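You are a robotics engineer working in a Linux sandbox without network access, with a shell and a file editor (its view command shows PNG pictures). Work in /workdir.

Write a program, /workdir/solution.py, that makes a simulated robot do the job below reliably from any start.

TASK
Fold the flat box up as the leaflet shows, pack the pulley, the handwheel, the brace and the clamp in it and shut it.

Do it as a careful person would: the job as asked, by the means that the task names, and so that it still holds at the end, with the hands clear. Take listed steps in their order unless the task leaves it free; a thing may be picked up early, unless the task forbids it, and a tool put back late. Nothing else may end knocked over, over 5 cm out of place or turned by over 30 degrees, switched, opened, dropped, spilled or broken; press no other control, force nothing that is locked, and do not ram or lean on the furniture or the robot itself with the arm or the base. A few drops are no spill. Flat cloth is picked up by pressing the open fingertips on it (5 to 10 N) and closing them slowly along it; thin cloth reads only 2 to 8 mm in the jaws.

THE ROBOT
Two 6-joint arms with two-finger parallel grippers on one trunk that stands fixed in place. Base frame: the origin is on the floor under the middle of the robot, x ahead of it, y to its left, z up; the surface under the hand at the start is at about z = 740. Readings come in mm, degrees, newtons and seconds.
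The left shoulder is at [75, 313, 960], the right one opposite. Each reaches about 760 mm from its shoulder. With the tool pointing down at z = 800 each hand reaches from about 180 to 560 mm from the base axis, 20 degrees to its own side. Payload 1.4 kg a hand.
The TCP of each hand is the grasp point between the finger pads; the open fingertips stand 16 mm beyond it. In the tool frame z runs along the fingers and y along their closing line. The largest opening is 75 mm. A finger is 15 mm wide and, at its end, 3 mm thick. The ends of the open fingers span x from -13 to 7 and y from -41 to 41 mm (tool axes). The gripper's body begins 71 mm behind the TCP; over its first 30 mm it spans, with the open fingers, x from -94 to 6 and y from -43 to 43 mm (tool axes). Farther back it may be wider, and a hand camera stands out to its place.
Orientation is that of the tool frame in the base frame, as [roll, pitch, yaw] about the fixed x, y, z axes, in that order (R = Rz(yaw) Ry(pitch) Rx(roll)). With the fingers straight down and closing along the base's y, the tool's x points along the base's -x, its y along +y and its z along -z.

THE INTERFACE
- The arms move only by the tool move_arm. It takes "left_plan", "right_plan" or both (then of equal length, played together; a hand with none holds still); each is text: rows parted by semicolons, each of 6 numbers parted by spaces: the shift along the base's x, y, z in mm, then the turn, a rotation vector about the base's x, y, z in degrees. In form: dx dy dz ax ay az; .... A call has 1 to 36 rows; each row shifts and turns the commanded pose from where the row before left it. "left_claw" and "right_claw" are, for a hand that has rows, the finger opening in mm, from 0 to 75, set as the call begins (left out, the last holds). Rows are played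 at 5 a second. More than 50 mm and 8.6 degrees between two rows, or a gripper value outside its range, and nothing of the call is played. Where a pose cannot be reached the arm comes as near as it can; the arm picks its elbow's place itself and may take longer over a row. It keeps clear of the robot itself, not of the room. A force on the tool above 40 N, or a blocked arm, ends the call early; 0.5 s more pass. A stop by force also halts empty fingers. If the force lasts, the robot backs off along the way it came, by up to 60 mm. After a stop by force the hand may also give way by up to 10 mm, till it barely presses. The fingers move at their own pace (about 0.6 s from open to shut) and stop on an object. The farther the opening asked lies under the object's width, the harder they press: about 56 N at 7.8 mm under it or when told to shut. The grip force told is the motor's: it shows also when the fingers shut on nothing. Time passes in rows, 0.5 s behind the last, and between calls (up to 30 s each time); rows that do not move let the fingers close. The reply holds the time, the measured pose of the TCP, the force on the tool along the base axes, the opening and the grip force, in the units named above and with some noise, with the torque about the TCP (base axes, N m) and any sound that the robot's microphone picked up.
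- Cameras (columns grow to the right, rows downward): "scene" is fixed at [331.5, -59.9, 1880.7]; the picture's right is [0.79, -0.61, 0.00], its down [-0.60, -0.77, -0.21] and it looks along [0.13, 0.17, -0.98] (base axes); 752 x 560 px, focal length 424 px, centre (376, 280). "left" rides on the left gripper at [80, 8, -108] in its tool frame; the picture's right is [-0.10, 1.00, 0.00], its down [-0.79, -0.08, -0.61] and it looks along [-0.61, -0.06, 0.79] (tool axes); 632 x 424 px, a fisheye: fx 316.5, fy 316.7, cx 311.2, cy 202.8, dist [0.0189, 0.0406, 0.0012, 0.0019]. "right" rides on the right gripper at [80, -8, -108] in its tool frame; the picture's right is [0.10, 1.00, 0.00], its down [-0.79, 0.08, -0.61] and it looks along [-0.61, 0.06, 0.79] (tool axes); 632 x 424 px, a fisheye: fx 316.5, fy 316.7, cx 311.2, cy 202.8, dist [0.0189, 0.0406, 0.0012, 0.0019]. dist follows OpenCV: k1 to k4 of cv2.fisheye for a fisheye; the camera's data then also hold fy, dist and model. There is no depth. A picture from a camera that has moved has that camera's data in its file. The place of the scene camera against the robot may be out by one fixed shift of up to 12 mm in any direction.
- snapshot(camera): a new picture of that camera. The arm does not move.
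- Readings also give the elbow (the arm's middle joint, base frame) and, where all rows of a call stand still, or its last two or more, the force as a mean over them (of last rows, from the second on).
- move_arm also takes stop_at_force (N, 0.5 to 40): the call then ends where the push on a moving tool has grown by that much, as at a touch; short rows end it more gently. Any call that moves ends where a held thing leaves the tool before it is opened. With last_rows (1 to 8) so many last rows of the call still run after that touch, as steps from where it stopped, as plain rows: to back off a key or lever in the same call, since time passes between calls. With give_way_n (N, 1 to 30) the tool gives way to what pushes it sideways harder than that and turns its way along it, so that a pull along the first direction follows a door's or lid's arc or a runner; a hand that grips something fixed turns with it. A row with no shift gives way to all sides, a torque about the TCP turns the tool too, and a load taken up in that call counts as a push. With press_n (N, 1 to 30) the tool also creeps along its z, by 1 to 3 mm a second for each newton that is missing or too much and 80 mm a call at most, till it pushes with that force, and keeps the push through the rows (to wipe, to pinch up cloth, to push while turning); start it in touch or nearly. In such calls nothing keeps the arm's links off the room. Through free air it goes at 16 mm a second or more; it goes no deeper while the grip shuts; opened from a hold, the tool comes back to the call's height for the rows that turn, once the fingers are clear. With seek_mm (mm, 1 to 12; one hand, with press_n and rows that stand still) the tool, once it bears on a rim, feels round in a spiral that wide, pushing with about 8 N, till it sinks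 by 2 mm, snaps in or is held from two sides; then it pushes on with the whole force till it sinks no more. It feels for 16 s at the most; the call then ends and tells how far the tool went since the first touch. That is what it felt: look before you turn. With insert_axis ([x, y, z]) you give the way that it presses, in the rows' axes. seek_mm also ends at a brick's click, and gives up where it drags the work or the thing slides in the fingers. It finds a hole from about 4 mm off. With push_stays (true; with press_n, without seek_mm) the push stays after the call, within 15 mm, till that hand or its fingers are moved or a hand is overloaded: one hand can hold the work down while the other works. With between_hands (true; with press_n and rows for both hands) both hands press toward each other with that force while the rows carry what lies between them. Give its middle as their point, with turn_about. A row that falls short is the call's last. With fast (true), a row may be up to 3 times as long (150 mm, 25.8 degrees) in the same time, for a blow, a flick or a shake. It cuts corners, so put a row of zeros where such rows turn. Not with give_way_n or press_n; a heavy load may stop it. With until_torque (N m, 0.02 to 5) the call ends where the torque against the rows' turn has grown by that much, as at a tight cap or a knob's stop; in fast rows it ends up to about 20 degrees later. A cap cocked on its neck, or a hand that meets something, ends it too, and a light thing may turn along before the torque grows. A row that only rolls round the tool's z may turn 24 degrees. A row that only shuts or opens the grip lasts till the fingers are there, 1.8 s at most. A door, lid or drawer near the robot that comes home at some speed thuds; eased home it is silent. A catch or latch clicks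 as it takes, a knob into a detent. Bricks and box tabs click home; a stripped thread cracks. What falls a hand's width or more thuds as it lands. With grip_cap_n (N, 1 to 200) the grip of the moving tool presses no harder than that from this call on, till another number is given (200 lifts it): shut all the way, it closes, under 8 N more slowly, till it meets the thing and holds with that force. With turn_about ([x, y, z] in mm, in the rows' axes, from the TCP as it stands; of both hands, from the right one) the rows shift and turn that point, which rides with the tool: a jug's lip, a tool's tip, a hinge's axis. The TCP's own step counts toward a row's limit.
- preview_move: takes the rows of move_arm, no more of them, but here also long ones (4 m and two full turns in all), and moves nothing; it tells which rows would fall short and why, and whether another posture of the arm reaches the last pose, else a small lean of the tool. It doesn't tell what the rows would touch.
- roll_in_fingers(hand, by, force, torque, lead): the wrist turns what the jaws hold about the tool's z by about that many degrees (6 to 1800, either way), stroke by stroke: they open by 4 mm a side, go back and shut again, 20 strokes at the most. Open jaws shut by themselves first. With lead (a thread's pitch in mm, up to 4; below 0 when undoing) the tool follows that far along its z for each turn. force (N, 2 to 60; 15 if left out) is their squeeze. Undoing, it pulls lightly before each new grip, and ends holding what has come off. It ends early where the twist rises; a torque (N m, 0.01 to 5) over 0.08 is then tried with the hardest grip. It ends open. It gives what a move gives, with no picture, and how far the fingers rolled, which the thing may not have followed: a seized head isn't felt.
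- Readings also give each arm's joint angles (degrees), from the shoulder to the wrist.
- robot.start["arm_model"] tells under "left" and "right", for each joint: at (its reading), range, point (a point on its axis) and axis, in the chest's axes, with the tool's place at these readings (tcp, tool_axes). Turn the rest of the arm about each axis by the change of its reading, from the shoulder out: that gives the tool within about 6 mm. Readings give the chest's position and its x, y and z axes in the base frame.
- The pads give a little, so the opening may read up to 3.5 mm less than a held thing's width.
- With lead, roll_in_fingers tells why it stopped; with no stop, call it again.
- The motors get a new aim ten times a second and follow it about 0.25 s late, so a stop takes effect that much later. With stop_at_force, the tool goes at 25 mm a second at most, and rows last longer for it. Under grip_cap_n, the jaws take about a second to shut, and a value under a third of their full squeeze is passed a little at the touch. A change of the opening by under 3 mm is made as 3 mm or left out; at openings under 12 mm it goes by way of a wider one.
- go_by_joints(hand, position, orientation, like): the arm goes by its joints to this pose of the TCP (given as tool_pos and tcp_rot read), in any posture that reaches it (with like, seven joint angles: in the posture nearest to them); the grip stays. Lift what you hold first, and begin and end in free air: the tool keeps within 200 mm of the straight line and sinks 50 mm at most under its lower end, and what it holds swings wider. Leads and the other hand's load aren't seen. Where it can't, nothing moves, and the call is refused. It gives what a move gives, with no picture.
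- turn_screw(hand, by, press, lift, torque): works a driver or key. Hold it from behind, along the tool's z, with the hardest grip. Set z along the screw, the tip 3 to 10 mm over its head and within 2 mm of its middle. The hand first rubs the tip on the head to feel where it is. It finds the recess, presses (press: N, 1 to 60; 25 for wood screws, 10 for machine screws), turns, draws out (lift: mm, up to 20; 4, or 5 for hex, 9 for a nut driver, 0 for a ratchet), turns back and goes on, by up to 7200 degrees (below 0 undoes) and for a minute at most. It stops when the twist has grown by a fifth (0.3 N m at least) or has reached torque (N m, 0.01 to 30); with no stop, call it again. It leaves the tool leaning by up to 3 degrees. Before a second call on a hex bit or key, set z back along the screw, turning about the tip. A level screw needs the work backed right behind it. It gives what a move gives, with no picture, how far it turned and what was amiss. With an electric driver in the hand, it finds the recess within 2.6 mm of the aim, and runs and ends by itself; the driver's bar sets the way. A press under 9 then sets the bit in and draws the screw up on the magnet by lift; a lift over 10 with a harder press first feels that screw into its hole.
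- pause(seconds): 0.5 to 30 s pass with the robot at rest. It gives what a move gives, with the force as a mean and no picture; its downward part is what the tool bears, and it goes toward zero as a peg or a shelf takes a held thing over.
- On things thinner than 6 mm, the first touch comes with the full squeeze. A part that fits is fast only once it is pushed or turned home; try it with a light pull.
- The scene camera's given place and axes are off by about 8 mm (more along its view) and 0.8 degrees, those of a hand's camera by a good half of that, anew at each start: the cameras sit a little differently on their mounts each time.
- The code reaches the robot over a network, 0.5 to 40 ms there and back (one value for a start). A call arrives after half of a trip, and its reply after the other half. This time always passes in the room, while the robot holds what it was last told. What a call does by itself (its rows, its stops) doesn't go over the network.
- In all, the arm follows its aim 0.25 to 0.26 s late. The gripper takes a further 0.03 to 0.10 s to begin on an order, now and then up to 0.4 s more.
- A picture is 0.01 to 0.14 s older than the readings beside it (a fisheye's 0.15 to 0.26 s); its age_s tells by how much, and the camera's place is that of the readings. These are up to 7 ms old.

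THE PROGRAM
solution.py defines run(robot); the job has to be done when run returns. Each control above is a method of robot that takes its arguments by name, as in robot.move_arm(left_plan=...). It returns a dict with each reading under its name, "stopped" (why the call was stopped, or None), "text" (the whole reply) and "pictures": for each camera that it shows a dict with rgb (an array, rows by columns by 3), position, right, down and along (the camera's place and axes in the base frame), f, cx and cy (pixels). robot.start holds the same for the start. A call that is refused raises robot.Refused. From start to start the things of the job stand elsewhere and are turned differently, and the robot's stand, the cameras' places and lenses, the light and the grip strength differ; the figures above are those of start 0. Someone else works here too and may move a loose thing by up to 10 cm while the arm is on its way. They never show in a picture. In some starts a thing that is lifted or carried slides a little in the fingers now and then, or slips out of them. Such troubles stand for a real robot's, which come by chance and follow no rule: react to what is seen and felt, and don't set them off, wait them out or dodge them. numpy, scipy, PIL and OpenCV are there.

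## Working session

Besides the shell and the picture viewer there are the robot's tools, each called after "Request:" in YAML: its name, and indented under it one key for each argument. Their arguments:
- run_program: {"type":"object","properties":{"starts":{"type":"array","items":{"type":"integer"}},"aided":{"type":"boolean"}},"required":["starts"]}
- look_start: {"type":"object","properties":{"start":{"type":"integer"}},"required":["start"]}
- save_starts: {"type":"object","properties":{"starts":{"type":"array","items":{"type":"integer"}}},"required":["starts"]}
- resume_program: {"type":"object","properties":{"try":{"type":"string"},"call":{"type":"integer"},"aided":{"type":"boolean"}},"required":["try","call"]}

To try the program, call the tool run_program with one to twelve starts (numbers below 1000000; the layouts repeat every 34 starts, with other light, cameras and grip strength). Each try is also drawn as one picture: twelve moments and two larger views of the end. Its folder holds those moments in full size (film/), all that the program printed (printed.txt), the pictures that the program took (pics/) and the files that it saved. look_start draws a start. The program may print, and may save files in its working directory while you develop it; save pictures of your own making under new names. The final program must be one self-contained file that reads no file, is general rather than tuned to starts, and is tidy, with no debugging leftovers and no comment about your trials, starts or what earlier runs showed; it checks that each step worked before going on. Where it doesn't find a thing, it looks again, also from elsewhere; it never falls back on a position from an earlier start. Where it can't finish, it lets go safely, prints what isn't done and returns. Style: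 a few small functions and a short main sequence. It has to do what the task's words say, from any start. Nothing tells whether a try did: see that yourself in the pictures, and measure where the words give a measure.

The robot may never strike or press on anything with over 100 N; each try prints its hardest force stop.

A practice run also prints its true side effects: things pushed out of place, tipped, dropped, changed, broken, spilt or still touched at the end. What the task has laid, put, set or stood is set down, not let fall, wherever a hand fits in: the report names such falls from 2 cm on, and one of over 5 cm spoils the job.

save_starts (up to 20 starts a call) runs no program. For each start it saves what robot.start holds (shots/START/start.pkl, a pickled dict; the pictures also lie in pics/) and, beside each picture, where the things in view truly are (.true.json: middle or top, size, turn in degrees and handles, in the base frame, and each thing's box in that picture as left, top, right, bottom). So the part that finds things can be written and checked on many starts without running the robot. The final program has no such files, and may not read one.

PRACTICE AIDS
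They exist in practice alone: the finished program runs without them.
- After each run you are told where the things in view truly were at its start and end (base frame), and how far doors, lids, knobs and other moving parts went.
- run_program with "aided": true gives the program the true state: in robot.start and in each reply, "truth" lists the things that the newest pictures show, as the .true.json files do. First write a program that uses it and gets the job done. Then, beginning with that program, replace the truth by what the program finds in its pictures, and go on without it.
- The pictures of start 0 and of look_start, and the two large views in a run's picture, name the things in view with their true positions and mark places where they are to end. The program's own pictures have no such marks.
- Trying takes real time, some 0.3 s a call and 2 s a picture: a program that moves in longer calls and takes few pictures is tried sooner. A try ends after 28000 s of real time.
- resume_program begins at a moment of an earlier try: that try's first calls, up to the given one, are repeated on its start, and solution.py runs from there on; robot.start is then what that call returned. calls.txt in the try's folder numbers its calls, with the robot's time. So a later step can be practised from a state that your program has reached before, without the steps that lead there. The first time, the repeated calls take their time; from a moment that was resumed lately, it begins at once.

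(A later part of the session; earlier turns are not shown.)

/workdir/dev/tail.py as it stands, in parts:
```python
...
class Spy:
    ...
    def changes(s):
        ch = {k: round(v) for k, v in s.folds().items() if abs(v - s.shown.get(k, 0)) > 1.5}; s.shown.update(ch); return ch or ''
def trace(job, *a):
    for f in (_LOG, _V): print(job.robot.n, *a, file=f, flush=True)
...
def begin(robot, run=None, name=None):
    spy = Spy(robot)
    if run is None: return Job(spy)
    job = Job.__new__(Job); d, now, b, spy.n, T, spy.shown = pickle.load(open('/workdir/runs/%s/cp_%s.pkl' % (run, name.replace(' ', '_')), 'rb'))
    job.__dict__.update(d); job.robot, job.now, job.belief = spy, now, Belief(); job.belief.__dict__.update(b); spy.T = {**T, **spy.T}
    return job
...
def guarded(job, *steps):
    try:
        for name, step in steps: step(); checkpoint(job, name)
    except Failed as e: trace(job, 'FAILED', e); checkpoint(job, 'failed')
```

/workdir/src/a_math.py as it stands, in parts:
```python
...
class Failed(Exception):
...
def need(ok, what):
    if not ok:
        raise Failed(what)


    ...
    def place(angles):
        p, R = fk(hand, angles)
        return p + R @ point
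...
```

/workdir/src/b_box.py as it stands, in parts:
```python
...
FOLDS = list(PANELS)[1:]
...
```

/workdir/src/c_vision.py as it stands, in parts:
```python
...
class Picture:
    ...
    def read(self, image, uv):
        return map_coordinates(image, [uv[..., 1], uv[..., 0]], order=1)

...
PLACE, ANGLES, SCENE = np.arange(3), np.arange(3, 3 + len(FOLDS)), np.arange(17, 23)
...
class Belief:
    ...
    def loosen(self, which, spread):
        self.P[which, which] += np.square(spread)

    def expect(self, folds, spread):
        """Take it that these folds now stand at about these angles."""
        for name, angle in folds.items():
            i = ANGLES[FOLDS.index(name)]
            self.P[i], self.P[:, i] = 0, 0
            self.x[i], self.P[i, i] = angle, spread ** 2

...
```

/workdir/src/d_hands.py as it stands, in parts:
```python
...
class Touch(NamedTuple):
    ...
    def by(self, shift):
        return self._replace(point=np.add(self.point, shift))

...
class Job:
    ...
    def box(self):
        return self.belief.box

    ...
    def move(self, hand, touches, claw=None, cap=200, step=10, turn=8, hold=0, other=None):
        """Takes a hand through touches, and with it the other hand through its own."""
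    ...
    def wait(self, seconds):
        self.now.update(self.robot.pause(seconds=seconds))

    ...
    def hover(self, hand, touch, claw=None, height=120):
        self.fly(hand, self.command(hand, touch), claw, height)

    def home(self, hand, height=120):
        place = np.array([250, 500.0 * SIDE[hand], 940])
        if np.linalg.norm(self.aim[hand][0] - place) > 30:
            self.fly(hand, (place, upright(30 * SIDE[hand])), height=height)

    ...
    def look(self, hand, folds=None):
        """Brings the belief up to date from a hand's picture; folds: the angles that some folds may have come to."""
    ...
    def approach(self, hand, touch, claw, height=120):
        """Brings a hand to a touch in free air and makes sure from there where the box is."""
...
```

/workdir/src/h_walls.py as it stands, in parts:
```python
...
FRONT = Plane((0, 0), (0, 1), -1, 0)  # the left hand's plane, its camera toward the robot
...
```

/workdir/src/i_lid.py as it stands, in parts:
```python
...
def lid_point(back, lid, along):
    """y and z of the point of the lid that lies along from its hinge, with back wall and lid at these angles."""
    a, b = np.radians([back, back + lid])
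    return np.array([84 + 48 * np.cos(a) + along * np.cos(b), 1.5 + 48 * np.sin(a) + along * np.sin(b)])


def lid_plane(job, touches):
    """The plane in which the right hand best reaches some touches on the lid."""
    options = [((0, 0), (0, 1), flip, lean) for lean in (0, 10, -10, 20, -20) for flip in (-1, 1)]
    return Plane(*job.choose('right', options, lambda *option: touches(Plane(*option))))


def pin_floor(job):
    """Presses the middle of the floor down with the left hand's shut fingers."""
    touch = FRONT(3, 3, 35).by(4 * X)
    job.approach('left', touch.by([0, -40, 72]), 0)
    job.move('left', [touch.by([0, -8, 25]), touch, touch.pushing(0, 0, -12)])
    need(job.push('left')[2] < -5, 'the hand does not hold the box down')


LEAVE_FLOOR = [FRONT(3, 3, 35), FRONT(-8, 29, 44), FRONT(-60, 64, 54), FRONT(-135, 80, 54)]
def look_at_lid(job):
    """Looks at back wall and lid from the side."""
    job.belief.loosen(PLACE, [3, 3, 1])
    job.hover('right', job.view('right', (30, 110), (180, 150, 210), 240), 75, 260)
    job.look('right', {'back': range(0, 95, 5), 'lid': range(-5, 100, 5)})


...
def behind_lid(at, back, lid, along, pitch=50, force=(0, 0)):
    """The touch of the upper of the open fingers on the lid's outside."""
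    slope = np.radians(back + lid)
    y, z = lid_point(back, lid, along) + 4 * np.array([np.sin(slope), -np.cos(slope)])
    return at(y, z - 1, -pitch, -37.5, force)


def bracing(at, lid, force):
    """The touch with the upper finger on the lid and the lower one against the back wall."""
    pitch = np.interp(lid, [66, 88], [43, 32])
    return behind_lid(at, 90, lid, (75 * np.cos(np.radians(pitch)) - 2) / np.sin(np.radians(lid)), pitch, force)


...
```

```bash
cd /workdir; cat src/h_walls.py src/j_pack.py; tail -40 runs/091_start0/moves.txt; cat dev/mk.sh dev/off.py dev/grid.py
```

```text
# ---------------------------------------------------------------- ears and the double front wall

FRONT = Plane((0, 0), (0, 1), -1, 0)  # the left hand's plane, its camera toward the robot


def fold_ear(job, name):
    """Takes an ear by its faces and swings it inward about its upright hinge, far enough for it to stay."""
    side, point, (_, half), _ = PANELS[name]
    end, (top, rest) = np.sign(point[0]), (154, 94) if half > 0 else (146, 85)

    def swing(lean, early, heading):
        T = rot(-end * Y, job.box.fold[side] - 88)

        def at(angle, z=29):
            reach = z * Z + 42 * half * rot(Z, end * half * angle) @ Y
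            return Touch([96.5 * end, 81 * half, 1.5] + T @ reach,
                         T @ rot(Z, end * half * max(angle, early)) @ rot(end * X, lean) @ upright(heading))
        return at
    options = sorted(product((0, 10, -10, 20, -20), (0, 15, 30), (90, -90)), key=lambda o: abs(o[0]) / 20 + o[1] / 30)
    lean, early, heading = job.choose('right', options, lambda *o: [swing(*o)(0, 75), *map(swing(*o), range(0, 153, 38))], 4)
    at, start = swing(lean, early, heading), max(job.box.fold[name], 0)
    job.home('right')
    held = pin(job, *((-60 * end, -165) if half < 0 else (0, -100)), 12, 50)
    job.approach('right', at(start, 75).by(5 * end * X), 60)
    job.move('right', [at(start).by(5 * end * X), at(start)], step=14)
    job.move('right', [at(max(start, early))], 0, hold=3)
    gripped = 1 < job.width('right') < 5
    if gripped:
        job.move('right', [at(angle) for angle in np.linspace(max(start, early), top, 17)[1:]], hold=1)
        trace(job, name, 'top', job.robot.changes(), job.robot.place())  # dev
        job.wait(10)
        gripped, start = 1 < job.width('right') < 5, rest
        job.move('right', [at(angle) for angle in np.linspace(top, rest, 8)[1:]])
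    job.move('right', [at(start), at(start), at(start, 85)], 30, step=15)
    unpin(job, held)
    need(gripped, f'the {name} is not in the fingers')
    job.belief.expect({name: rest - 2}, 4)
    job.belief.loosen(ANGLES[FOLDS.index(side)], 2)
    job.belief.loosen(PLACE, [3, 3, 1])


def hold_wall(job):
    """Takes the near side wall by its faces with the right hand; gives the touch."""
    def held(lean, flip):
        return [Plane((96.5, 50), (1, 0), flip, lean)(x, z, 0) for x, z in ((12, 80), (12, 18), (0, 18))]
    above, beside, touch = held(*job.choose('right', product((-30, -20, -10), (1, -1)), held))
    job.approach('right', above, 60)
    job.move('right', [beside, touch], step=14)
    job.move('right', [touch], 0, hold=3)
    need(1 < job.width('right') < 5, 'the side wall is not in the fingers')
    return touch


def let_wall_go(job, touch):
    job.move('right', [touch])
    job.move('right', [touch, touch, touch.by(80 * Z)], 40, step=14)
    job.home('right')


def carry(job, goal):
    """Slides the box to a pose by its near side wall."""
    for _ in range(3):
        miss = goal - job.belief.x[PLACE]
        if abs(miss[0]) < 12 and abs(miss[1]) < 15 and abs(wrap(miss[2])) < 6:
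            return
        touch = hold_wall(job)
        way = []
        for _ in range(6):
            job.belief.x[PLACE] += np.r_[miss[:2], wrap(miss[2])] / 6
            way.append(job.command('right', touch.by(2 * Z)))
        job.play({'right': way}, 12, 4, 1)
        let_wall_go(job, touch)
        job.belief.loosen(PLACE, [5, 5, 3])
        job.hover('right', job.view('right', (0, 40), range(0, 360, 45)), 75)
        job.look('right')


def raise_front(job):
    """Lifts the box a little, slips the left fingers under the front panel and sweeps it upright."""
    def sweep(t):
        c, s = np.cos(t), np.sin(t)
        return FRONT(-84 - 44 * c - 5 * s, 0.5 + 44 * s - 3 * c, 55 - 5 * t, 0, (7 * s, 4 * c))
    for _ in range(3):
        if job.box.fold['front'] > 35:
            return
        wall = hold_wall(job)
        job.approach('left', FRONT(-210, 70, 50), 0)
        job.move('left', [FRONT(-205, 29, 50)], step=14, other=[wall.by(35 * Z)])
        job.move('left', [FRONT(-205, 5, 55), FRONT(-160, 5, 55)], step=12)
        job.move('right', [wall, wall.pushing(0, -3, -16)], step=12)
        job.move('left', [FRONT(-130, 8, 55, 0, (3, 1)), *map(sweep, np.radians(range(15, 91, 15)))], hold=1)
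        trace(job, 'sweep', job.robot.changes(), job.robot.place())  # dev
        job.wait(10)
        job.move('left', [FRONT(-110, 42, 50), FRONT(-180, 45, 50), FRONT(-210, 70, 50)], step=12)
        let_wall_go(job, wall)
        job.hover('left', job.view('left', (0, -90), (0, 180, 30, 150)))
        job.belief.loosen(PLACE, [4, 4, 1.5])
        job.belief.loosen(ANGLES[[FOLDS.index('rim'), FOLDS.index('inner')]], 3)
        job.look('left', {'front': range(0, 95, 5)})
        job.home('left')
    need(job.box.fold['front'] > 35, 'the front wall does not stay up')


def on_inner(wall, angle, along, pitch, width, push, inward=0):
    """The touch of the inner finger on the inner wall, along from the top of the front wall, at these angles of both."""
    wall, angle = np.radians([wall, angle])
    normal = np.array([np.sin(angle), np.cos(angle)])
    y, z = [-84 - 48.5 * np.cos(wall) - along * np.cos(angle), 3 + 48.5 * np.sin(wall) + along * np.sin(angle)] - 3 * normal
    return FRONT(y, z, pitch, width / 2, push * normal + [inward, 0])


ROLL = [[(65, 70, 36, 48, 30, 1)],
        [(70, 75, 36, 46, 46, 1)] * 2,
        [(72, 77, 36, 45, 62, 1)] * 2,
        [(90, 95, 42, 45, 62, 4), (90, 120, 41, 42, 62, 6), (88, 145, 39, 38, 62, 6)],
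        [(82, 160, 38, 34, 62, 6), (78, 177, 37, 28, 52, 6)],
        [(78, 200, 36, 18, 42, 7, 2)],
        [(80, 225, 35, 10, 33, 7, 5)]]


def seat_tabs(job, heard):
    """Squeezes the inner wall against the outer one, and strokes it down with less and less squeeze till its tabs click."""
    def fine(what):  # dev
        F = job.robot.folds(); trace(job, what, job.width('left'), job.grip('left'), job.clicks, [F[k] for k in ('front', 'rim', 'inner')], round(sum(F[k] for k in ('front', 'rim', 'inner')), 1))  # dev
    job.move('left', [FRONT(-52, 10, 0, 18)], 36, step=8)
    job.move('left', [FRONT(-60, 10, 0, 13), FRONT(-66, 12, -4, 10), FRONT(-76, 17, -8, 5)], 0, step=8, hold=3)
    fine('pinch')  # dev
    if 6 < job.width('left') < 14:
        job.move('left', [FRONT(-76, 22, 0, 5)], 0, cap=14, hold=3)
        fine('ease')  # dev
        for squeeze, z in ((14, 18), (10, 15), (7, 12), (4, 9)):
            if job.clicks == heard:
                job.move('left', [FRONT(-76, z, 0, 5, (0, -squeeze))], 0, cap=squeeze, step=2, hold=3)
                fine('stroke')  # dev
    job.move('left', [FRONT(-61, 12, 0, 20)], 40, hold=3)
    fine('open')  # dev


def press_rim(job):
    """Presses on the top of the double wall with the back of a finger."""
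    touch = FRONT(-38, 36, 48)
    job.move('left', [touch.by(45 * Z)], 0)
    job.move('left', [touch, touch.pushing(0, 0, -20)], step=8, hold=2)
    trace(job, 'rim', job.push('left'), job.clicks, job.robot.changes(), job.robot.place())  # dev
    job.move('left', [touch, touch.by(45 * Z)])


def roll_front(job):
    """Rolls the inner wall over the ears and down into the box, and presses it till its tabs click."""
    wall, angle, heard = hold_wall(job), job.box.fold['front'], job.clicks
    first = on_inner(angle, angle, 36, 50, 30, 0)
    job.approach('left', first.by([0, -45, 5]), 30)
    job.move('left', [first.by([0, -30, -6]), first])
    for stage in ROLL:
        job.move('left', [on_inner(*place) for place in stage], stage[-1][4], step=8)
        trace(job, 'roll', job.robot.changes(), job.robot.place())  # dev
    job.move('left', [FRONT(-66, 21, 3, 11, (2, -4))], 22, step=8)
    for _ in range(3):
        seat_tabs(job, heard)
        if job.clicks > heard:
            break
    job.move('left', [FRONT(-61, 80, 0, 20)], step=20)
    press_rim(job)
    let_wall_go(job, wall)
    need(job.clicks > heard, 'the tabs of the front wall have not clicked')
    job.belief.expect({'front': 90, 'rim': 82, 'inner': 98, 'near front ear': 90, 'far front ear': 90, 'near side': 89, 'far side': 89}, 1.5)
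    job.hover('left', job.view('left', (0, -60), (0, 180, 30, 150)))
    job.belief.loosen(PLACE, [4, 4, 1.5])
    job.look('left')


# ---------------------------------------------------------------- packing

# a part seen from above, as a test on points x + iy around its middle
SHAPES = {
    'pulley': lambda z: abs(z) < 21,
    'handwheel': lambda z: abs(z) < 19.5 + 2.5 * np.cos(6 * np.angle(z)),
    'brace': lambda z: (np.maximum(abs(z.real), abs(z.imag)) < 20) & (z.real + z.imag < 7),
    'clamp': lambda z: (abs(z) < 13) | (abs(z.real) < 23) & (abs(z.imag) < 3.5),
    'on edge': lambda z: (abs(z.real) < 21) & (abs(z.imag) < 10),
}
# where a part may be taken: the point between the fingers, their closing direction, its tolerance, the width
GRIPS = {
    'pulley': [((0, 0, 0), angle, 7, 42) for angle in range(0, 180, 15)],
    'handwheel': [((0, 0, 0), angle, 12, 40) for angle in (30, 90, 150)],
    'brace': [((0, -15, 0), 0, 10, 40), ((-15, 0, 0), 90, 10, 40)],
    'clamp': [((0, 0, 0), 90, 30, 26), ((0, 0, 0), 0, 4, 46)],
    'on edge': [((0, 0, 0), 90, 20, 18)],
}
BEDS = {'pulley': (-42, 29), 'handwheel': (42, 29), 'brace': (44, -25), 'clamp': (-42, -25)}


class Sighting(NamedTuple):
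    score: float
    shape: str
    middle: tuple
    turn: float


def sighting(job, part):
    """What the left hand's camera shows of a part near where it was last seen."""
    pic, near, grid = job.picture('left'), job.parts[part], np.arange(-80, 81.0)
    z, colour = grid[:, None] + 1j * grid, coloured_like(pic, part)
    layers = [np.dstack([near[0] + z.real, near[1] + z.imag, np.full(z.shape, TABLE + h)]) for h in (5, 21)]
    seen = np.minimum(*(pic.read(colour, job.belief.project(pic, layer)) for layer in layers))

    def match(name, turn):
        shape = SHAPES[name](z[50:-50, 50:-50] * np.exp(-1j * np.radians(turn))).astype(np.float32)
        _, score, _, (j, i) = cv2.minMaxLoc(cv2.matchTemplate(seen, 2 * shape - 1, cv2.TM_CCORR))
        return Sighting(score / shape.sum() - 0.15 * (name != part), name, (near[0] + i - 50, near[1] + j - 50), turn)
    best = max(match(name, turn) for name in (part, 'on edge') for turn in range(0, 360, 3))
    trace(job, part, np.round(best.score, 2), best.shape, np.round(best.middle), best.turn, job.robot.T.get(part, {}).get('centre'))  # dev
    if best.score < 0.3:
        return None
    job.parts[part] = best.middle
    return best


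def find_part(job, part):
    """Looks at a part where it was last seen; if it is not there, seeks it from above and from other places."""
    for place in (None, 'scene', (300, 250), (300, 0), (420, 150), (420, -50)):
        if place:
            if place == 'scene':
                job.home('left')
            else:
                job.fly('left', (np.array([*place, 980.0]), upright(0)), 75, 220)
            spots = spots_of(job.belief, job.picture('scene' if place == 'scene' else 'left'), part)
            if not spots:
                continue
            job.parts[part] = min(spots, key=lambda spot: np.linalg.norm(spot - job.parts[part]))
        spot = job.spot(job.parts[part])[:2]
        job.hover('left', job.view('left', spot, job.heading('left', spot) + np.array([0, -30, 30])), 75)
        seen = sighting(job, part)
        if seen:
            return seen
    raise Failed(f'the {part} is not to be seen')


def plan_grip(job, part, seen):
    """The touches that take a part and set it level on its bed in the box, and its width between the fingers."""
    here, turn = job.spot(seen.middle), seen.turn - job.box.yaw
    others = np.array([job.spot(place) for name, place in job.parts.items() if name != part])

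    def touches(point, angle, width, tilt, heading):
        lies, laid, R = rot(Z, turn), rot(Z, heading - angle), upright(angle) @ rot(Y, -tilt)
        return [Touch(here + lies @ point + (8 + tilt / 12) * Z, lies @ R),
                Touch([*BEDS[part], 9 + tilt / 12] + laid @ point / 2, laid @ R)]
    options = []
    for (point, along, tolerance, width), off, flip in product(GRIPS[seen.shape], (0, 0.5, -0.5, 1, -1), (90, -90)):
        angle = along + off * tolerance + flip
        twist = abs(wrap(turn + angle - job.heading('left', here[:2])))
        fingers = [here + rot(Z, turn) @ (point + rot(Z, angle) @ Y * k * (width / 2 + 12)) for k in (1, -1)]
        crowded = sum(np.maximum(34 - np.linalg.norm(others - finger, axis=1), 0).sum() for finger in fingers)
        cost = 15 * abs(off) + twist / 5 + 100 / tolerance + 10 * crowded
        options += [(cost + 1.5 * tilt + heading / 2, (point, angle, width, tilt, heading))
                    for tilt, heading in product((0, 10, 20, 30, 40), (90, 110)) if twist < 115]
    best = job.choose('left', [option for _, option in sorted(options)],
                      lambda *option: [touch.by(z * Z) for touch in touches(*option) for z in (0, 65)], 5)
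    return *touches(*best), best[2]


def packed(job, part):
    x, y, _ = job.spot(job.parts[part])
    return abs(x) < 80 and -62 < y < 68


def pack(job, part):
    """Takes a part from wherever it lies and sets it down in the box."""
    seen = find_part(job, part)
    if packed(job, part):
        return
    for _ in range(4):
        before = seen.middle
        job.hover('left', plan_grip(job, part, seen)[0].by(55 * Z), 75, 75)
        seen = sighting(job, part)
        need(seen, f'the {part} has gone')
        if np.hypot(*np.subtract(seen.middle, before)) < 8:
            break
    take, lay, width = plan_grip(job, part, seen)
    job.move('left', [take.by(55 * Z), take.by(20 * Z), take], width + 22, step=12, hold=1)
    job.move('left', [take], 0, hold=3)
    if abs(job.width('left') - width) > 8:
        job.move('left', [take, take, take.by(55 * Z)], 75)
        raise Failed(f'the {part} is not in the fingers')
    job.move('left', [take.by(55 * Z)], step=12)
    job.hover('left', lay.by(60 * Z), height=80)
    need(job.width('left') > 10, f'the {part} has slipped out of the fingers')
    job.parts[part] = job.box(*BEDS[part], 0)[:2]
    job.move('left', [lay.by(15 * Z), lay], hold=1)
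    trace(job, 'laid', job.width('left'), job.push('left'), job.robot.T.get(part))  # dev
    job.move('left', [lay], job.width('left') + 12, hold=3)
    job.move('left', [lay.by(75 * Z)], step=15)
    job.move('left', [lay.by(75 * Z)], 75, hold=2)
    need(sighting(job, part) and packed(job, part), f'the {part} is not in the box')
430 laid 24.8 [-3.6  4.5 -0.7] {'name': 'clamp', 'centre': [409.0, -45.0, 753.0], 'size': [46.0, 26.0, 18.0], 'yaw': 91.0, 'tilt': 0, 'foot_top_z': [744.0, 762.0]}
431 pack l [-41 -25   9] F [0 0 0] w 36.8 g 0   
432 pack l [-40 -25  83] F [ 7 -7  0] w 36.8 g 0   
433 pack l [-40 -26  81] F [1 0 0] w 74.8 g 0   
434 clamp 0.69 clamp [416. -52.] 270 [409.0, -45.0, 752.0]
434 == clamp t=1109 [ 366.2  -71.  -178.7] {'front': 89, 'rim': 90, 'inner': 89, 'back': 27, 'flap': 58, 'near side': 89, 'far side': 89, 'near wing': 90, 'far wing': 102, 'near front ear': 90, 'far front ear': 90, 'near back ear': 88, 'far back ear': 91}
434 choose lid_plane r [[0, 0], [0, 1], -1, 10] 14
435 pin_floor l [  5 -37  72] F [ 0  0 -1] w 0.0 g 43   
436 look left 0.88/0.5 [373.9 -74.6 181.1] err [ 7.7 -3.6 -0.2] {'rim': (82, 90), 'inner': (98, 89), 'near back ear': (92, 88)}
437 pin_floor l [4 0 2] F [ -2   4 -23] w 0.0 g 43   
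438 lower_lid r [  1 345  50] F [-1  2 -1] w 75.0 g 0   
439 lower_lid r [-2 83 67] F [-1 -3 -3] w 75.0 g 0   {'back': 91, 'lid': 30, 'near back ear': 90}
439 upright  [ 366.6  -72.2 -178.4]
440 lower_lid r [-1 78 64] F [ -4 -22 -16] w 74.8 g 0   {'lid': 32, 'near back ear': 110, 'far back ear': 110}
440 half  [ 366.6  -71.  -178.9]
441 lower_lid l [   1 -135   76] F [ 1 -1  1] w 0.0 g 43   {'lid': 41, 'near back ear': 100, 'far back ear': 100}
441 lower_lid r [ 0 73 57] F [ 0 -1 -7] w 75.0 g 0   {'lid': 41, 'near back ear': 100, 'far back ear': 100}
442 lower_lid r [ 0 63 44] F [ 1 -2 -2] w 75.0 g 0   {'lid': 67, 'flap': 47}
442 low  [ 365.  -63. -179.]
443 shut l [   2 -136  130] F [1 0 1] w 32.0 g 0   {'near back ear': 97, 'far back ear': 97}
444 look left 0.98/0.5 [371.6 -67.2 180.7] err [ 6.6 -4.2 -0.3] {'rim': (82, 90), 'inner': (98, 90), 'near back ear': (90, 97), 'far back ear': (90, 97)}
445 shut l [  2 -83  93] F [-2  2 -1] w 32.0 g 0   {'lid': 70, 'flap': 56, 'near back ear': 92, 'far back ear': 92}
445 take  [ 365.  -63. -179.]
446 shut l [  2 -71  87] F [-1  3 -1] w 32.0 g 1   {'lid': 73, 'flap': 73}
446 shut r [-2 60 43] F [ 0 -1 -2] w 75.0 g 0   {'lid': 73, 'flap': 73}
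446 die  [ 365.  -61. -179.]
447 shut l [  1 -57  86] F [-3  4 -2] w 32.2 g 1   {'back': 86, 'lid': 80, 'flap': 84, 'near back ear': 89, 'far back ear': 89}
447 shut r [-1 59 44] F [ 2 -2  0] w 75.0 g 0   {'back': 86, 'lid': 80, 'flap': 84, 'near back ear': 89, 'far back ear': 89}
447 die  [ 365.  -65. -180.]
448 shut l [  1 -55  85] F [-2 10 -6] w 32.2 g 1   
448 shut r [-1 59 44] F [ 1 -5 -2] w 75.0 g 0   
448 die  [ 365.  -66. -180.]
449 shut l [  5 -60  69] F [  2  20 -30] w 32.8 g 4   {'rim': 94, 'inner': 85, 'back': 91, 'lid': 75, 'flap': 92, 'near back ear': 92, 'far back ear': 92}
449 shut r [ 0 56 43] F [ -2 -22 -22] w 74.8 g 0   {'rim': 94, 'inner': 85, 'back': 91, 'lid': 75, 'flap': 92, 'near back ear': 92, 'far back ear': 92}
449 tuck  [ 365.  -66. -180.]
450 shut r [ 2 57 40] F [ -1 -24 -29] w 74.8 g 0   
451 shut l [  4 -61  76] F [ 0  3 -3] w 32.0 g 1 stopped in row 3 (right hand): the force on the tool passed its limit   {'back': 89, 'lid': 77, 'flap': 95, 'near back ear': 94, 'far back ear': 94}
451 shut r [ 1 55 45] F [-1 -5 -7] w 75.0 g 0 stopped in row 3 (right hand): the force on the tool passed its limit   {'back': 89, 'lid': 77, 'flap': 95, 'near back ear': 94, 'far back ear': 94}
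451 FAILED the left hand has met something
451 == failed t=1148 [ 363.  -64. -180.] {'front': 89, 'rim': 94, 'inner': 85, 'back': 89, 'lid': 77, 'flap': 95, 'near side': 89, 'far side': 89, 'near wing': 90, 'far wing': 102, 'near front ear': 90, 'far front ear': 90, 'near back ear': 94, 'far back ear': 94}
cd /workdir; cat src/*.py dev/tail.py "$@" > solution.py; python3 -m py_compile solution.py
"""offline helpers: exec'd after the sources"""
import glob, json, pickle, os, sys
os.chdir('/tmp')
for f in sorted(glob.glob('/workdir/src/*.py')): exec(open(f).read())
exec(open('/workdir/dev/tail.py').read())
os.chdir('/workdir')
_LOG = _V = sys.stdout
def shot(path):
    d = json.load(open(path[:-4] + '.json')); d['rgb'] = cv2.imread(path)[..., ::-1].copy(); return d
class Fake:
    Refused = Exception; start = {}
    def snapshot(s, camera): return {'pictures': {camera: shot(s.path)}}
def offline(run, name):
    fake = Fake(); return begin(fake, run, name), fake
def overlay(job, pic, name='view/o.jpg'):
    im = np.ascontiguousarray(pic.data['rgb'][..., ::-1]); im = cv2.resize(im, None, fx=2, fy=2)
    for u, v in job.belief.project(pic, job.box.rims()[0]): cv2.circle(im, (int(2 * u + 1), int(2 * v + 1)), 1, (0, 0, 255), -1)
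    cv2.imwrite(name, im); return im
import sys, cv2, numpy as np, glob
# usage: grid.py cols scale files...
cols=int(sys.argv[1]); sc=float(sys.argv[2]); fs=sys.argv[3:]
ims=[]
for f in fs:
    im=cv2.imread(f); im=cv2.resize(im,None,fx=sc,fy=sc,interpolation=cv2.INTER_AREA if sc<1 else cv2.INTER_CUBIC)
    cv2.putText(im,f.split('/')[-1][:-4],(5,18),0,0.6,(0,255,255),2); ims.append(im)
h=max(i.shape[0] for i in ims); w=max(i.shape[1] for i in ims)
ims=[cv2.copyMakeBorder(i,0,h-i.shape[0],0,w-i.shape[1],0) for i in ims]
while len(ims)%cols: ims.append(np.zeros_like(ims[0]))
cv2.imwrite('/workdir/view/g.jpg',np.vstack([np.hstack(ims[k:k+cols]) for k in range(0,len(ims),cols)]),[1,90])
```

```bash
cd /workdir; python3 - <<'E'
s=open('src/i_lid.py').read()
i=s.index('def bracing(')
s=s[:i]+'''def bracing(at, push):
    """The touch with the lower finger high on the back wall, where the upper one keeps the lid two thirds down."""
    return at(87, 40, -37, 37.5, (-push, -1))


def on_corner(lid, flap, push=0):
    """The touch of the half open left fingers astride the lid's front edge, one tip on the lid and one on the flap."""
    c, s = np.cos(np.radians(90 + lid + flap)), np.sin(np.radians(90 + lid + flap))
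    y, z = lid_point(90, lid, 158) + [25 * c + 1.5 * s, 25 * s - 1.5 * c]
    pitch = np.degrees(np.arcsin(25 / 32 * np.sin(np.radians(flap)))) + lid - 90
    return FRONT(y, z, max(pitch, 8), -16, (push, -1))


def on_lid(lid, pitch, push):
    """The touch of the farther of the half open left fingers on the lid."""
    y, z = lid_point(90, lid, 131)
    return FRONT(y, z + 1, pitch, 16, (0, -push))


def lower_lid(job):
    """Pushes the back wall upright and the lid most of the way down with the right hand; gives its plane."""
    back, lid = job.box.fold['back'], job.box.fold['lid']
    stages = [(back, lid, 135, 0), (50, 5, 130, 1), (60, 10, 120, 1), (75, 12, 100, 2), (85, 15, 80, 2), (90, 22, 72, 3)]

    def way(at):
        return [behind_lid(at, max(a, back), max(b, lid), along, 50, (-push, 0)) for a, b, along, push in stages]
    at = lid_plane(job, lambda at: [way(at)[0].by([0, 60, 10]), *way(at)[::2], bracing(at, 3)])
    if lid < 25:
        pin_floor(job)
    job.hover('right', way(at)[0].by([0, 70, 0]), 75, 60)
    job.move('right', way(at), hold=1)
    trace(job, 'upright', job.robot.changes(), job.robot.place())  # dev
    if lid < 25:
        job.move('left', LEAVE_FLOOR, step=14)
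    trace(job, 'left', job.robot.changes(), job.robot.place())  # dev
    job.move('right', [*(behind_lid(at, 90, max(b, lid), 69, pitch, (-1, -2)) for b, pitch in ((35, 46), (48, 41))), bracing(at, 0)],
             step=5, hold=1)
    trace(job, 'low', job.robot.changes(), job.robot.place())  # dev
    job.belief.expect({'back': 88, 'lid': 58, 'near back ear': 90, 'far back ear': 90}, 4)
    job.belief.loosen(PLACE, [2, 5, 1.5])
    job.belief.loosen(ANGLES[FOLDS.index('flap')], 5)
    return at


def shut(job):
    """Lowers the lid, bends its flap inward with a left finger, tucks it in and presses the lid home."""
    at = lower_lid(job)
    job.hover('left', FRONT(-135, 135, 35), 32)
    job.look('left')
    job.move('right', [bracing(at, 1)], hold=1)
    trace(job, 'brace', job.robot.changes(), job.robot.place())  # dev
    flap = job.box.fold['flap']
    job.move('left', [on_corner(50, flap).by([0, -35, 10]), *(on_corner(lid, flap) for lid in (50, 57, 64, 70))], step=8, hold=1)
    trace(job, 'take', job.robot.changes(), job.robot.place())  # dev
    for flap, push in ((78, 2), (98, 3), (116, 4)):
        job.move('left', [on_corner(70, flap, push)], step=5, hold=1, other=[bracing(at, push)])
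        trace(job, 'die', job.robot.changes(), job.robot.place())  # dev
    job.move('left', [on_corner(75, 111, 4), on_corner(79.5, 106, 4)], step=4, hold=1)
    trace(job, 'tuck', job.robot.changes(), job.robot.place())  # dev
    job.move('left', [on_lid(80, 25, 2), on_lid(80, 10, 2), on_lid(81, -5, 2)], step=6, hold=1)
    trace(job, 'out', job.robot.changes(), job.robot.place())  # dev
    job.move('left', [on_lid(91, -8, 6)], step=4, hold=1)
    trace(job, 'home', job.robot.changes(), job.robot.place())  # dev
    job.wait(10)
    job.move('right', [bracing(at, 0).by(shift) for shift in ([0, 8, 5], [0, 50, 70])], step=12)
    job.move('left', [on_lid(88, -8, 0), on_lid(88, 0, 0).by([0, -30, 60])], step=8)
    job.belief.expect({'back': 88, 'lid': 92, 'flap': 88, 'near wing': 90, 'far wing': 90}, 3)
    job.home('left')
    look_at_lid(job)
    job.home('right', 260)
    need(job.box.fold['back'] > 80 and job.box.fold['lid'] > 82, 'the lid does not stay shut')
'''
open('src/i_lid.py','w').write(s)
E
cat > dev/f6.py <<'E'
def run(robot):
    job = begin(robot, '091_start0', 'clamp')
    guarded(job, ('shut', lambda: shut(job)))
E
sh dev/mk.sh dev/f6.py
```

```text
(no output)
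```

Request:
resume_program:
  try: "091_start0"
  call: 434
  aided: true

```text
start 0: the program ran to its end; ended at 1133 s after 9 calls; force stops 0; side effects: flatbox lid is still touched; picture: runs/092_start0/film.png
truly, at the start (base frame, mm): flat box middle [519.0, -166.0, 741.0], turned 138.0 degrees; pulley middle [596.0, 177.0, 753.0], turned 166.0 degrees; flat box inside top [518.0, -167.0, 743.0], turned 138.0 degrees; handwheel middle [520.0, 195.0, 753.0], turned 176.0 degrees; brace middle [578.0, 101.0, 753.0], turned 158.0 degrees; clamp middle [502.0, 119.0, 753.0], turned -169.0 degrees; flat box right back ear middle [357.0, -164.0, 741.0], turned to 0.0 degrees (shut 90.0, open 0.0); flat box right side middle [430.0, -84.0, 741.0], turned to 0.0 degrees (shut 90.0, open 0.0); flat box right lid wing middle [293.0, -250.0, 741.0], turned to 0.0 degrees (shut 90.0, open 0.0); flat box back wall middle [446.0, -246.0, 741.0], turned to -0.0 degrees (shut 90.0, open 0.0); flat box lid middle [377.0, -322.0, 741.0], turned to 0.0 degrees (shut 90.0, open 0.0); flat box right front ear middle [504.0, -3.0, 741.0], turned to -0.0 degrees (shut 90.0, open 0.0); flat box lid flap middle [310.0, -395.0, 741.0], turned to 0.0 degrees (shut 90.0, open 0.0); flat box front wall middle [592.0, -86.0, 741.0], turned to -0.0 degrees (shut 90.0, open 0.0); flat box left back ear middle [535.0, -327.0, 741.0], turned to 0.0 degrees (shut 90.0, open 0.0); flat box wall top middle [611.0, -66.0, 741.0], turned to 0.0 degrees (shut 90.0, open 0.0)
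truly, at the end (base frame, mm): flat box middle [364.0, 27.0, 741.0], turned 178.0 degrees; pulley middle [408.0, -4.0, 752.0], turned 82.0 degrees; flat box inside top [364.0, 25.0, 743.0], turned 178.0 degrees; handwheel middle [326.0, -5.0, 752.0], turned 88.0 degrees; brace middle [323.0, 61.0, 752.0], turned 88.0 degrees; clamp middle [409.0, 49.0, 752.0], turned 88.0 degrees; flat box lid middle [360.0, -107.0, 858.0], turned to 9.5 degrees (shut 90.0, open 0.0); flat box back wall middle [361.0, -69.0, 763.0], turned to 60.9 degrees (shut 90.0, open 0.0); flat box wall top middle [367.0, 108.0, 790.0], turned to 89.5 degrees (shut 90.0, open 0.0); flat box left lid wing middle [448.0, -94.0, 867.0], turned to 102.4 degrees (shut 90.0, open 0.0); flat box left back ear middle [431.0, -56.0, 766.0], turned to 90.7 degrees (shut 90.0, open 0.0); flat box inner wall middle [367.0, 104.0, 766.0], turned to 89.6 degrees (shut 90.0, open 0.0); flat box right back ear middle [292.0, -52.0, 766.0], turned to 90.1 degrees (shut 90.0, open 0.0); flat box right lid wing middle [268.0, -87.0, 867.0], turned to 89.7 degrees (shut 90.0, open 0.0); flat box front wall middle [367.0, 111.0, 766.0], turned to 89.4 degrees (shut 90.0, open 0.0); flat box lid flap middle [359.0, -121.0, 948.0], turned to 57.8 degrees (shut 90.0, open 0.0)
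truly, parts that move: flat box right back ear turns from 90 (shut) to 0 (open) degrees: 0 at the start, 0 to 90.1 on the way, 90.1 at the end; flat box right side turns from 90 (shut) to 0 (open) degrees: 0 at the start, 0 to 90.7 on the way, 89.2 at the end; flat box right lid wing turns from 90 (shut) to 0 (open) degrees: 0 at the start, 0 to 89.8 on the way, 89.7 at the end; flat box back wall turns from 90 (shut) to 0 (open) degrees: -0 at the start, -0.1 to 90.6 on the way, 60.9 at the end; flat box lid turns from 90 (shut) to 0 (open) degrees: 0 at the start, -0.5 to 22 on the way, 9.5 at the end; flat box right front ear turns from 90 (shut) to 0 (open) degrees: -0 at the start, -0 to 94.3 on the way, 89.6 at the end; flat box lid flap turns from 90 (shut) to 0 (open) degrees: 0 at the start, 0 to 58.4 on the way, 57.8 at the end; flat box front wall turns from 90 (shut) to 0 (open) degrees: -0 at the start, -0 to 90.6 on the way, 89.4 at the end
```

```bash
cd /workdir; cat runs/092_start0/moves.txt
```

```text
434 choose lid_plane r [[0, 0], [0, 1], -1, 10] 14
435 pin_floor l [  5 -37  72] F [-2  1 -1] w 0.0 g 43   
436 look left 0.87/0.5 [373.7 -74.7 181.1] err [ 7.5 -3.7 -0.1] {'rim': (82, 90), 'inner': (98, 89), 'near back ear': (92, 88)}
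437 pin_floor l [ 3 -1  2] F [  3   1 -22] w 0.0 g 43   
438 lower_lid r [  0 346  50] F [ 0 -1  0] w 75.0 g 0   
439 lower_lid r [ 1 82 89] F [-4 -1 -3] w 75.0 g 0   {'back': 91, 'lid': 22, 'near back ear': 90}
439 upright  [ 366.4  -71.6 -178.4]
440 lower_lid l [  -1 -133   79] F [0 0 1] w 0.0 g 44   {'back': 66, 'lid': 10}
440 left  [ 365.   -3. -180.]
441 lower_lid r [ 1 58 60] F [-2 -1  0] w 75.0 g 0   {'back': 61}
441 low  [364.  27. 178.]
442 shut l [   0 -136  133] F [ 0 -1  2] w 32.0 g 0   
443 look left 0.06/None [ 588.  -596.   179.1] err [ 224.  -623.     1.1] {'rim': (82, 90), 'inner': (98, 90), 'back': (88, 61), 'lid': (58, 10)}
443 FAILED the box is not as expected
443 == failed t=1133 [364.  27. 178.] {'front': 89, 'rim': 90, 'inner': 90, 'back': 61, 'lid': 10, 'flap': 58, 'near side': 89, 'far side': 89, 'near wing': 90, 'far wing': 102, 'near front ear': 90, 'far front ear': 90, 'near back ear': 90, 'far back ear': 91}
```

```bash
cd /workdir; python3 - <<'E'
s=open('src/i_lid.py').read()
i=s.index('def lower_lid('); j=s.index('def shut(')
s=s[:i]+'''def lower_lid(job):
    """Pushes the back wall upright and the lid well down while the left fingers stop the box; gives the right hand's plane."""
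    back, lid = job.box.fold['back'], job.box.fold['lid']
    stages = [(back, lid, 135, 50), (50, 5, 120, 50), (60, 10, 105, 50), (75, 12, 90, 50), (85, 15, 80, 50),
              (90, 22, 75, 50), (90, 35, 72, 46), (90, 48, 69, 41)]

    def way(at):
        return [behind_lid(at, max(a, back), max(b, lid), along, pitch) for a, b, along, pitch in stages] + [bracing(at, 0)]
    at = lid_plane(job, lambda at: [way(at)[0].by([0, 60, 10]), *way(at)[::2]])
    stop = FRONT(-86, 36, 50)
    job.approach('left', stop.by([0, -45, 40]), 0)
    job.move('left', [stop.by(-12 * Y), stop])
    job.hover('right', way(at)[0].by([0, 70, 0]), 75, 60)
    for k in range(0, 9, 3):  # dev
        job.move('right', way(at)[k:k + 3], step=8, hold=1)  # dev
        trace(job, 'low', job.robot.changes(), job.robot.place())  # dev
    job.move('left', [stop.by(-50 * Y)])
    job.belief.expect({'back': 88, 'lid': 58, 'near back ear': 90, 'far back ear': 90}, 4)
    job.belief.loosen(PLACE, [2, 5, 1.5])
    job.belief.loosen(ANGLES[FOLDS.index('flap')], 5)
    return at


'''+s[j:]
open('src/i_lid.py','w').write(s)
E
sh dev/mk.sh dev/f6.py
```

```text
(no output)
```

Request:
resume_program:
  try: "091_start0"
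  call: 434
  aided: true

```text
start 0: the program ran to its end; ended at 1177 s after 25 calls; force stops 0; side effects: none; picture: runs/093_start0/film.png
truly, at the start (base frame, mm): flat box middle [519.0, -166.0, 741.0], turned 138.0 degrees; pulley middle [596.0, 177.0, 753.0], turned 166.0 degrees; flat box inside top [518.0, -167.0, 743.0], turned 138.0 degrees; handwheel middle [520.0, 195.0, 753.0], turned 176.0 degrees; brace middle [578.0, 101.0, 753.0], turned 158.0 degrees; clamp middle [502.0, 119.0, 753.0], turned -169.0 degrees; flat box right back ear middle [357.0, -164.0, 741.0], turned to 0.0 degrees (shut 90.0, open 0.0); flat box right side middle [430.0, -84.0, 741.0], turned to 0.0 degrees (shut 90.0, open 0.0); flat box right lid wing middle [293.0, -250.0, 741.0], turned to 0.0 degrees (shut 90.0, open 0.0); flat box back wall middle [446.0, -246.0, 741.0], turned to -0.0 degrees (shut 90.0, open 0.0); flat box lid middle [377.0, -322.0, 741.0], turned to 0.0 degrees (shut 90.0, open 0.0); flat box right front ear middle [504.0, -3.0, 741.0], turned to -0.0 degrees (shut 90.0, open 0.0); flat box lid flap middle [310.0, -395.0, 741.0], turned to 0.0 degrees (shut 90.0, open 0.0); flat box front wall middle [592.0, -86.0, 741.0], turned to -0.0 degrees (shut 90.0, open 0.0); flat box left back ear middle [535.0, -327.0, 741.0], turned to 0.0 degrees (shut 90.0, open 0.0); flat box wall top middle [611.0, -66.0, 741.0], turned to 0.0 degrees (shut 90.0, open 0.0)
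truly, at the end (base frame, mm): flat box middle [366.0, -66.0, 741.0], turned 180.0 degrees; pulley middle [410.0, -93.0, 752.0], turned 83.0 degrees; flat box inside top [366.0, -68.0, 743.0], turned 180.0 degrees; handwheel middle [328.0, -96.0, 752.0], turned 90.0 degrees; brace middle [324.0, -31.0, 752.0], turned 90.0 degrees; clamp middle [409.0, -40.0, 752.0], turned 89.0 degrees; folded teal t-shirt middle [461.0, -791.0, 771.0], turned -89.0 degrees; flat box right back ear middle [296.0, -147.0, 766.0], turned to 89.5 degrees (shut 90.0, open 0.0); folded teal t-shirt middle [469.0, -787.0, 750.0], turned -91.0 degrees; flat box back wall middle [365.0, -151.0, 766.0], turned to 87.6 degrees (shut 90.0, open 0.0); fan carrier middle [636.0, 489.0, 764.0], turned 0.0 degrees
truly, parts that move: flat box right back ear turns from 90 (shut) to 0 (open) degrees: 0 at the start, 0 to 90.5 on the way, 89.5 at the end; flat box right side turns from 90 (shut) to 0 (open) degrees: 0 at the start, 0 to 89.7 on the way, 89.7 at the end; flat box right lid wing turns from 90 (shut) to 0 (open) degrees: 0 at the start, 0 to 89.7 on the way, 89.4 at the end; flat box back wall turns from 90 (shut) to 0 (open) degrees: -0 at the start, -0 to 90.6 on the way, 87.6 at the end; flat box lid turns from 90 (shut) to 0 (open) degrees: 0 at the start, -0.6 to 94.9 on the way, 94.8 at the end; flat box right front ear turns from 90 (shut) to 0 (open) degrees: -0 at the start, -0 to -0 on the way, -0 at the end; flat box lid flap turns from 90 (shut) to 0 (open) degrees: 0 at the start, 0 to 98.6 on the way, 84.1 at the end; flat box front wall turns from 90 (shut) to 0 (open) degrees: -0 at the start, -0 to 89.4 on the way, 89.4 at the end
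```

```bash
cd /workdir; cat runs/093_start0/moves.txt
```

```text
434 choose lid_plane r [[0, 0], [0, 1], -1, 10] 14
435 lower_lid l [   0 -131   73] F [-1  0 -1] w 0.0 g 43   
436 look left 0.86/0.5 [373.6 -74.9 181. ] err [ 7.4 -3.9 -0.2] {'rim': (82, 90), 'inner': (98, 89), 'near back ear': (92, 88)}
437 lower_lid l [  0 -87  37] F [-5  2 -2] w 0.0 g 43   
438 lower_lid r [  1 345  50] F [-1  1 -1] w 75.0 g 0   
439 lower_lid r [  0 173 108] F [ 0 -2  0] w 75.0 g 0   {'back': 62, 'lid': 6}
439 low  [ 366.9  -72.1 -178.7]
440 lower_lid r [-1 84 91] F [-1 -3 -3] w 75.0 g 0   {'back': 91, 'lid': 20, 'near back ear': 90}
440 low  [ 367.  -72. -179.]
441 lower_lid r [-2 56 65] F [-2 -2 -2] w 75.0 g 0   {'lid': 58}
441 low  [ 367.  -72. -179.]
442 lower_lid l [   1 -136   35] F [-4  0 -2] w 0.0 g 43   
443 shut l [   2 -135  133] F [ 0 -1  2] w 32.0 g 0   
444 look left 0.96/0.5 [371.8 -74.4 180.7] err [ 5.1 -2.6 -0.2] {'rim': (82, 90), 'inner': (98, 90), 'flap': (55, 58)}
445 shut r [-2 54 64] F [ 3 -1 -2] w 75.0 g 0   
445 brace  [ 365.7  -69.3 -179.1]
446 shut l [  1 -73  92] F [ 3 -2  0] w 32.0 g 0   {'lid': 72}
446 take  [ 366.  -69. -179.]
447 shut l [  2 -67  88] F [1 2 0] w 32.0 g 1   {'back': 89, 'lid': 74, 'flap': 72}
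447 shut r [-1 55 62] F [ 1 -1 -2] w 75.0 g 0   {'back': 89, 'lid': 74, 'flap': 72}
447 die  [ 366.  -70. -179.]
448 shut l [  2 -60  85] F [-2  5 -2] w 32.2 g 1   {'back': 86, 'lid': 77, 'flap': 88}
448 shut r [-1 55 62] F [-1 -3 -1] w 75.0 g 0   {'back': 86, 'lid': 77, 'flap': 88}
448 die  [ 366.  -70. -179.]
449 shut l [  2 -54  84] F [-3  7 -3] w 32.5 g 2   {'flap': 98, 'far back ear': 89}
449 shut r [-1 56 61] F [ 0 -5 -2] w 75.0 g 0   {'flap': 98, 'far back ear': 89}
449 die  [ 366.  -70. -179.]
450 shut l [  2 -59  60] F [ 0  3 -1] w 32.2 g 2   {'lid': 86}
450 tuck  [ 366.  -70. -179.]
451 shut l [ -1 -62  70] F [-3  3 -1] w 32.0 g 0   {'flap': 91}
451 out  [366. -66. 180.]
452 shut l [ -1 -63  49] F [-1  3 -8] w 31.8 g 0   {'back': 88, 'lid': 95, 'flap': 84}
452 home  [366. -66. 180.]
454 shut r [ -2 110 129] F [0 1 2] w 75.0 g 0   {'far side': 90}
455 shut l [  0 -94 111] F [-1  1  0] w 32.0 g 0   
456 shut l [ 110 -582  184] F [1 2 0] w 32.0 g 0   
457 look_at_lid r [138 117 240] F [ 1  1 -1] w 75.0 g 0   
458 look right 0.93/0.5 [372.6 -72.2 179.3] err [ 7.  -6.1 -0.5] {'rim': (82, 90), 'inner': (98, 90), 'lid': (91, 95), 'flap': (88, 84), 'near side': (86, 90), 'far wing': (90, 102)}
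459 shut r [117 436 184] F [ 0  0 -1] w 75.0 g 0   
459 == shut t=1177 [366. -66. 180.] {'front': 89, 'rim': 90, 'inner': 90, 'back': 88, 'lid': 95, 'flap': 84, 'near side': 90, 'far side': 90, 'near wing': 89, 'far wing': 102, 'near front ear': 90, 'far front ear': 90, 'near back ear': 90, 'far back ear': 89}
```

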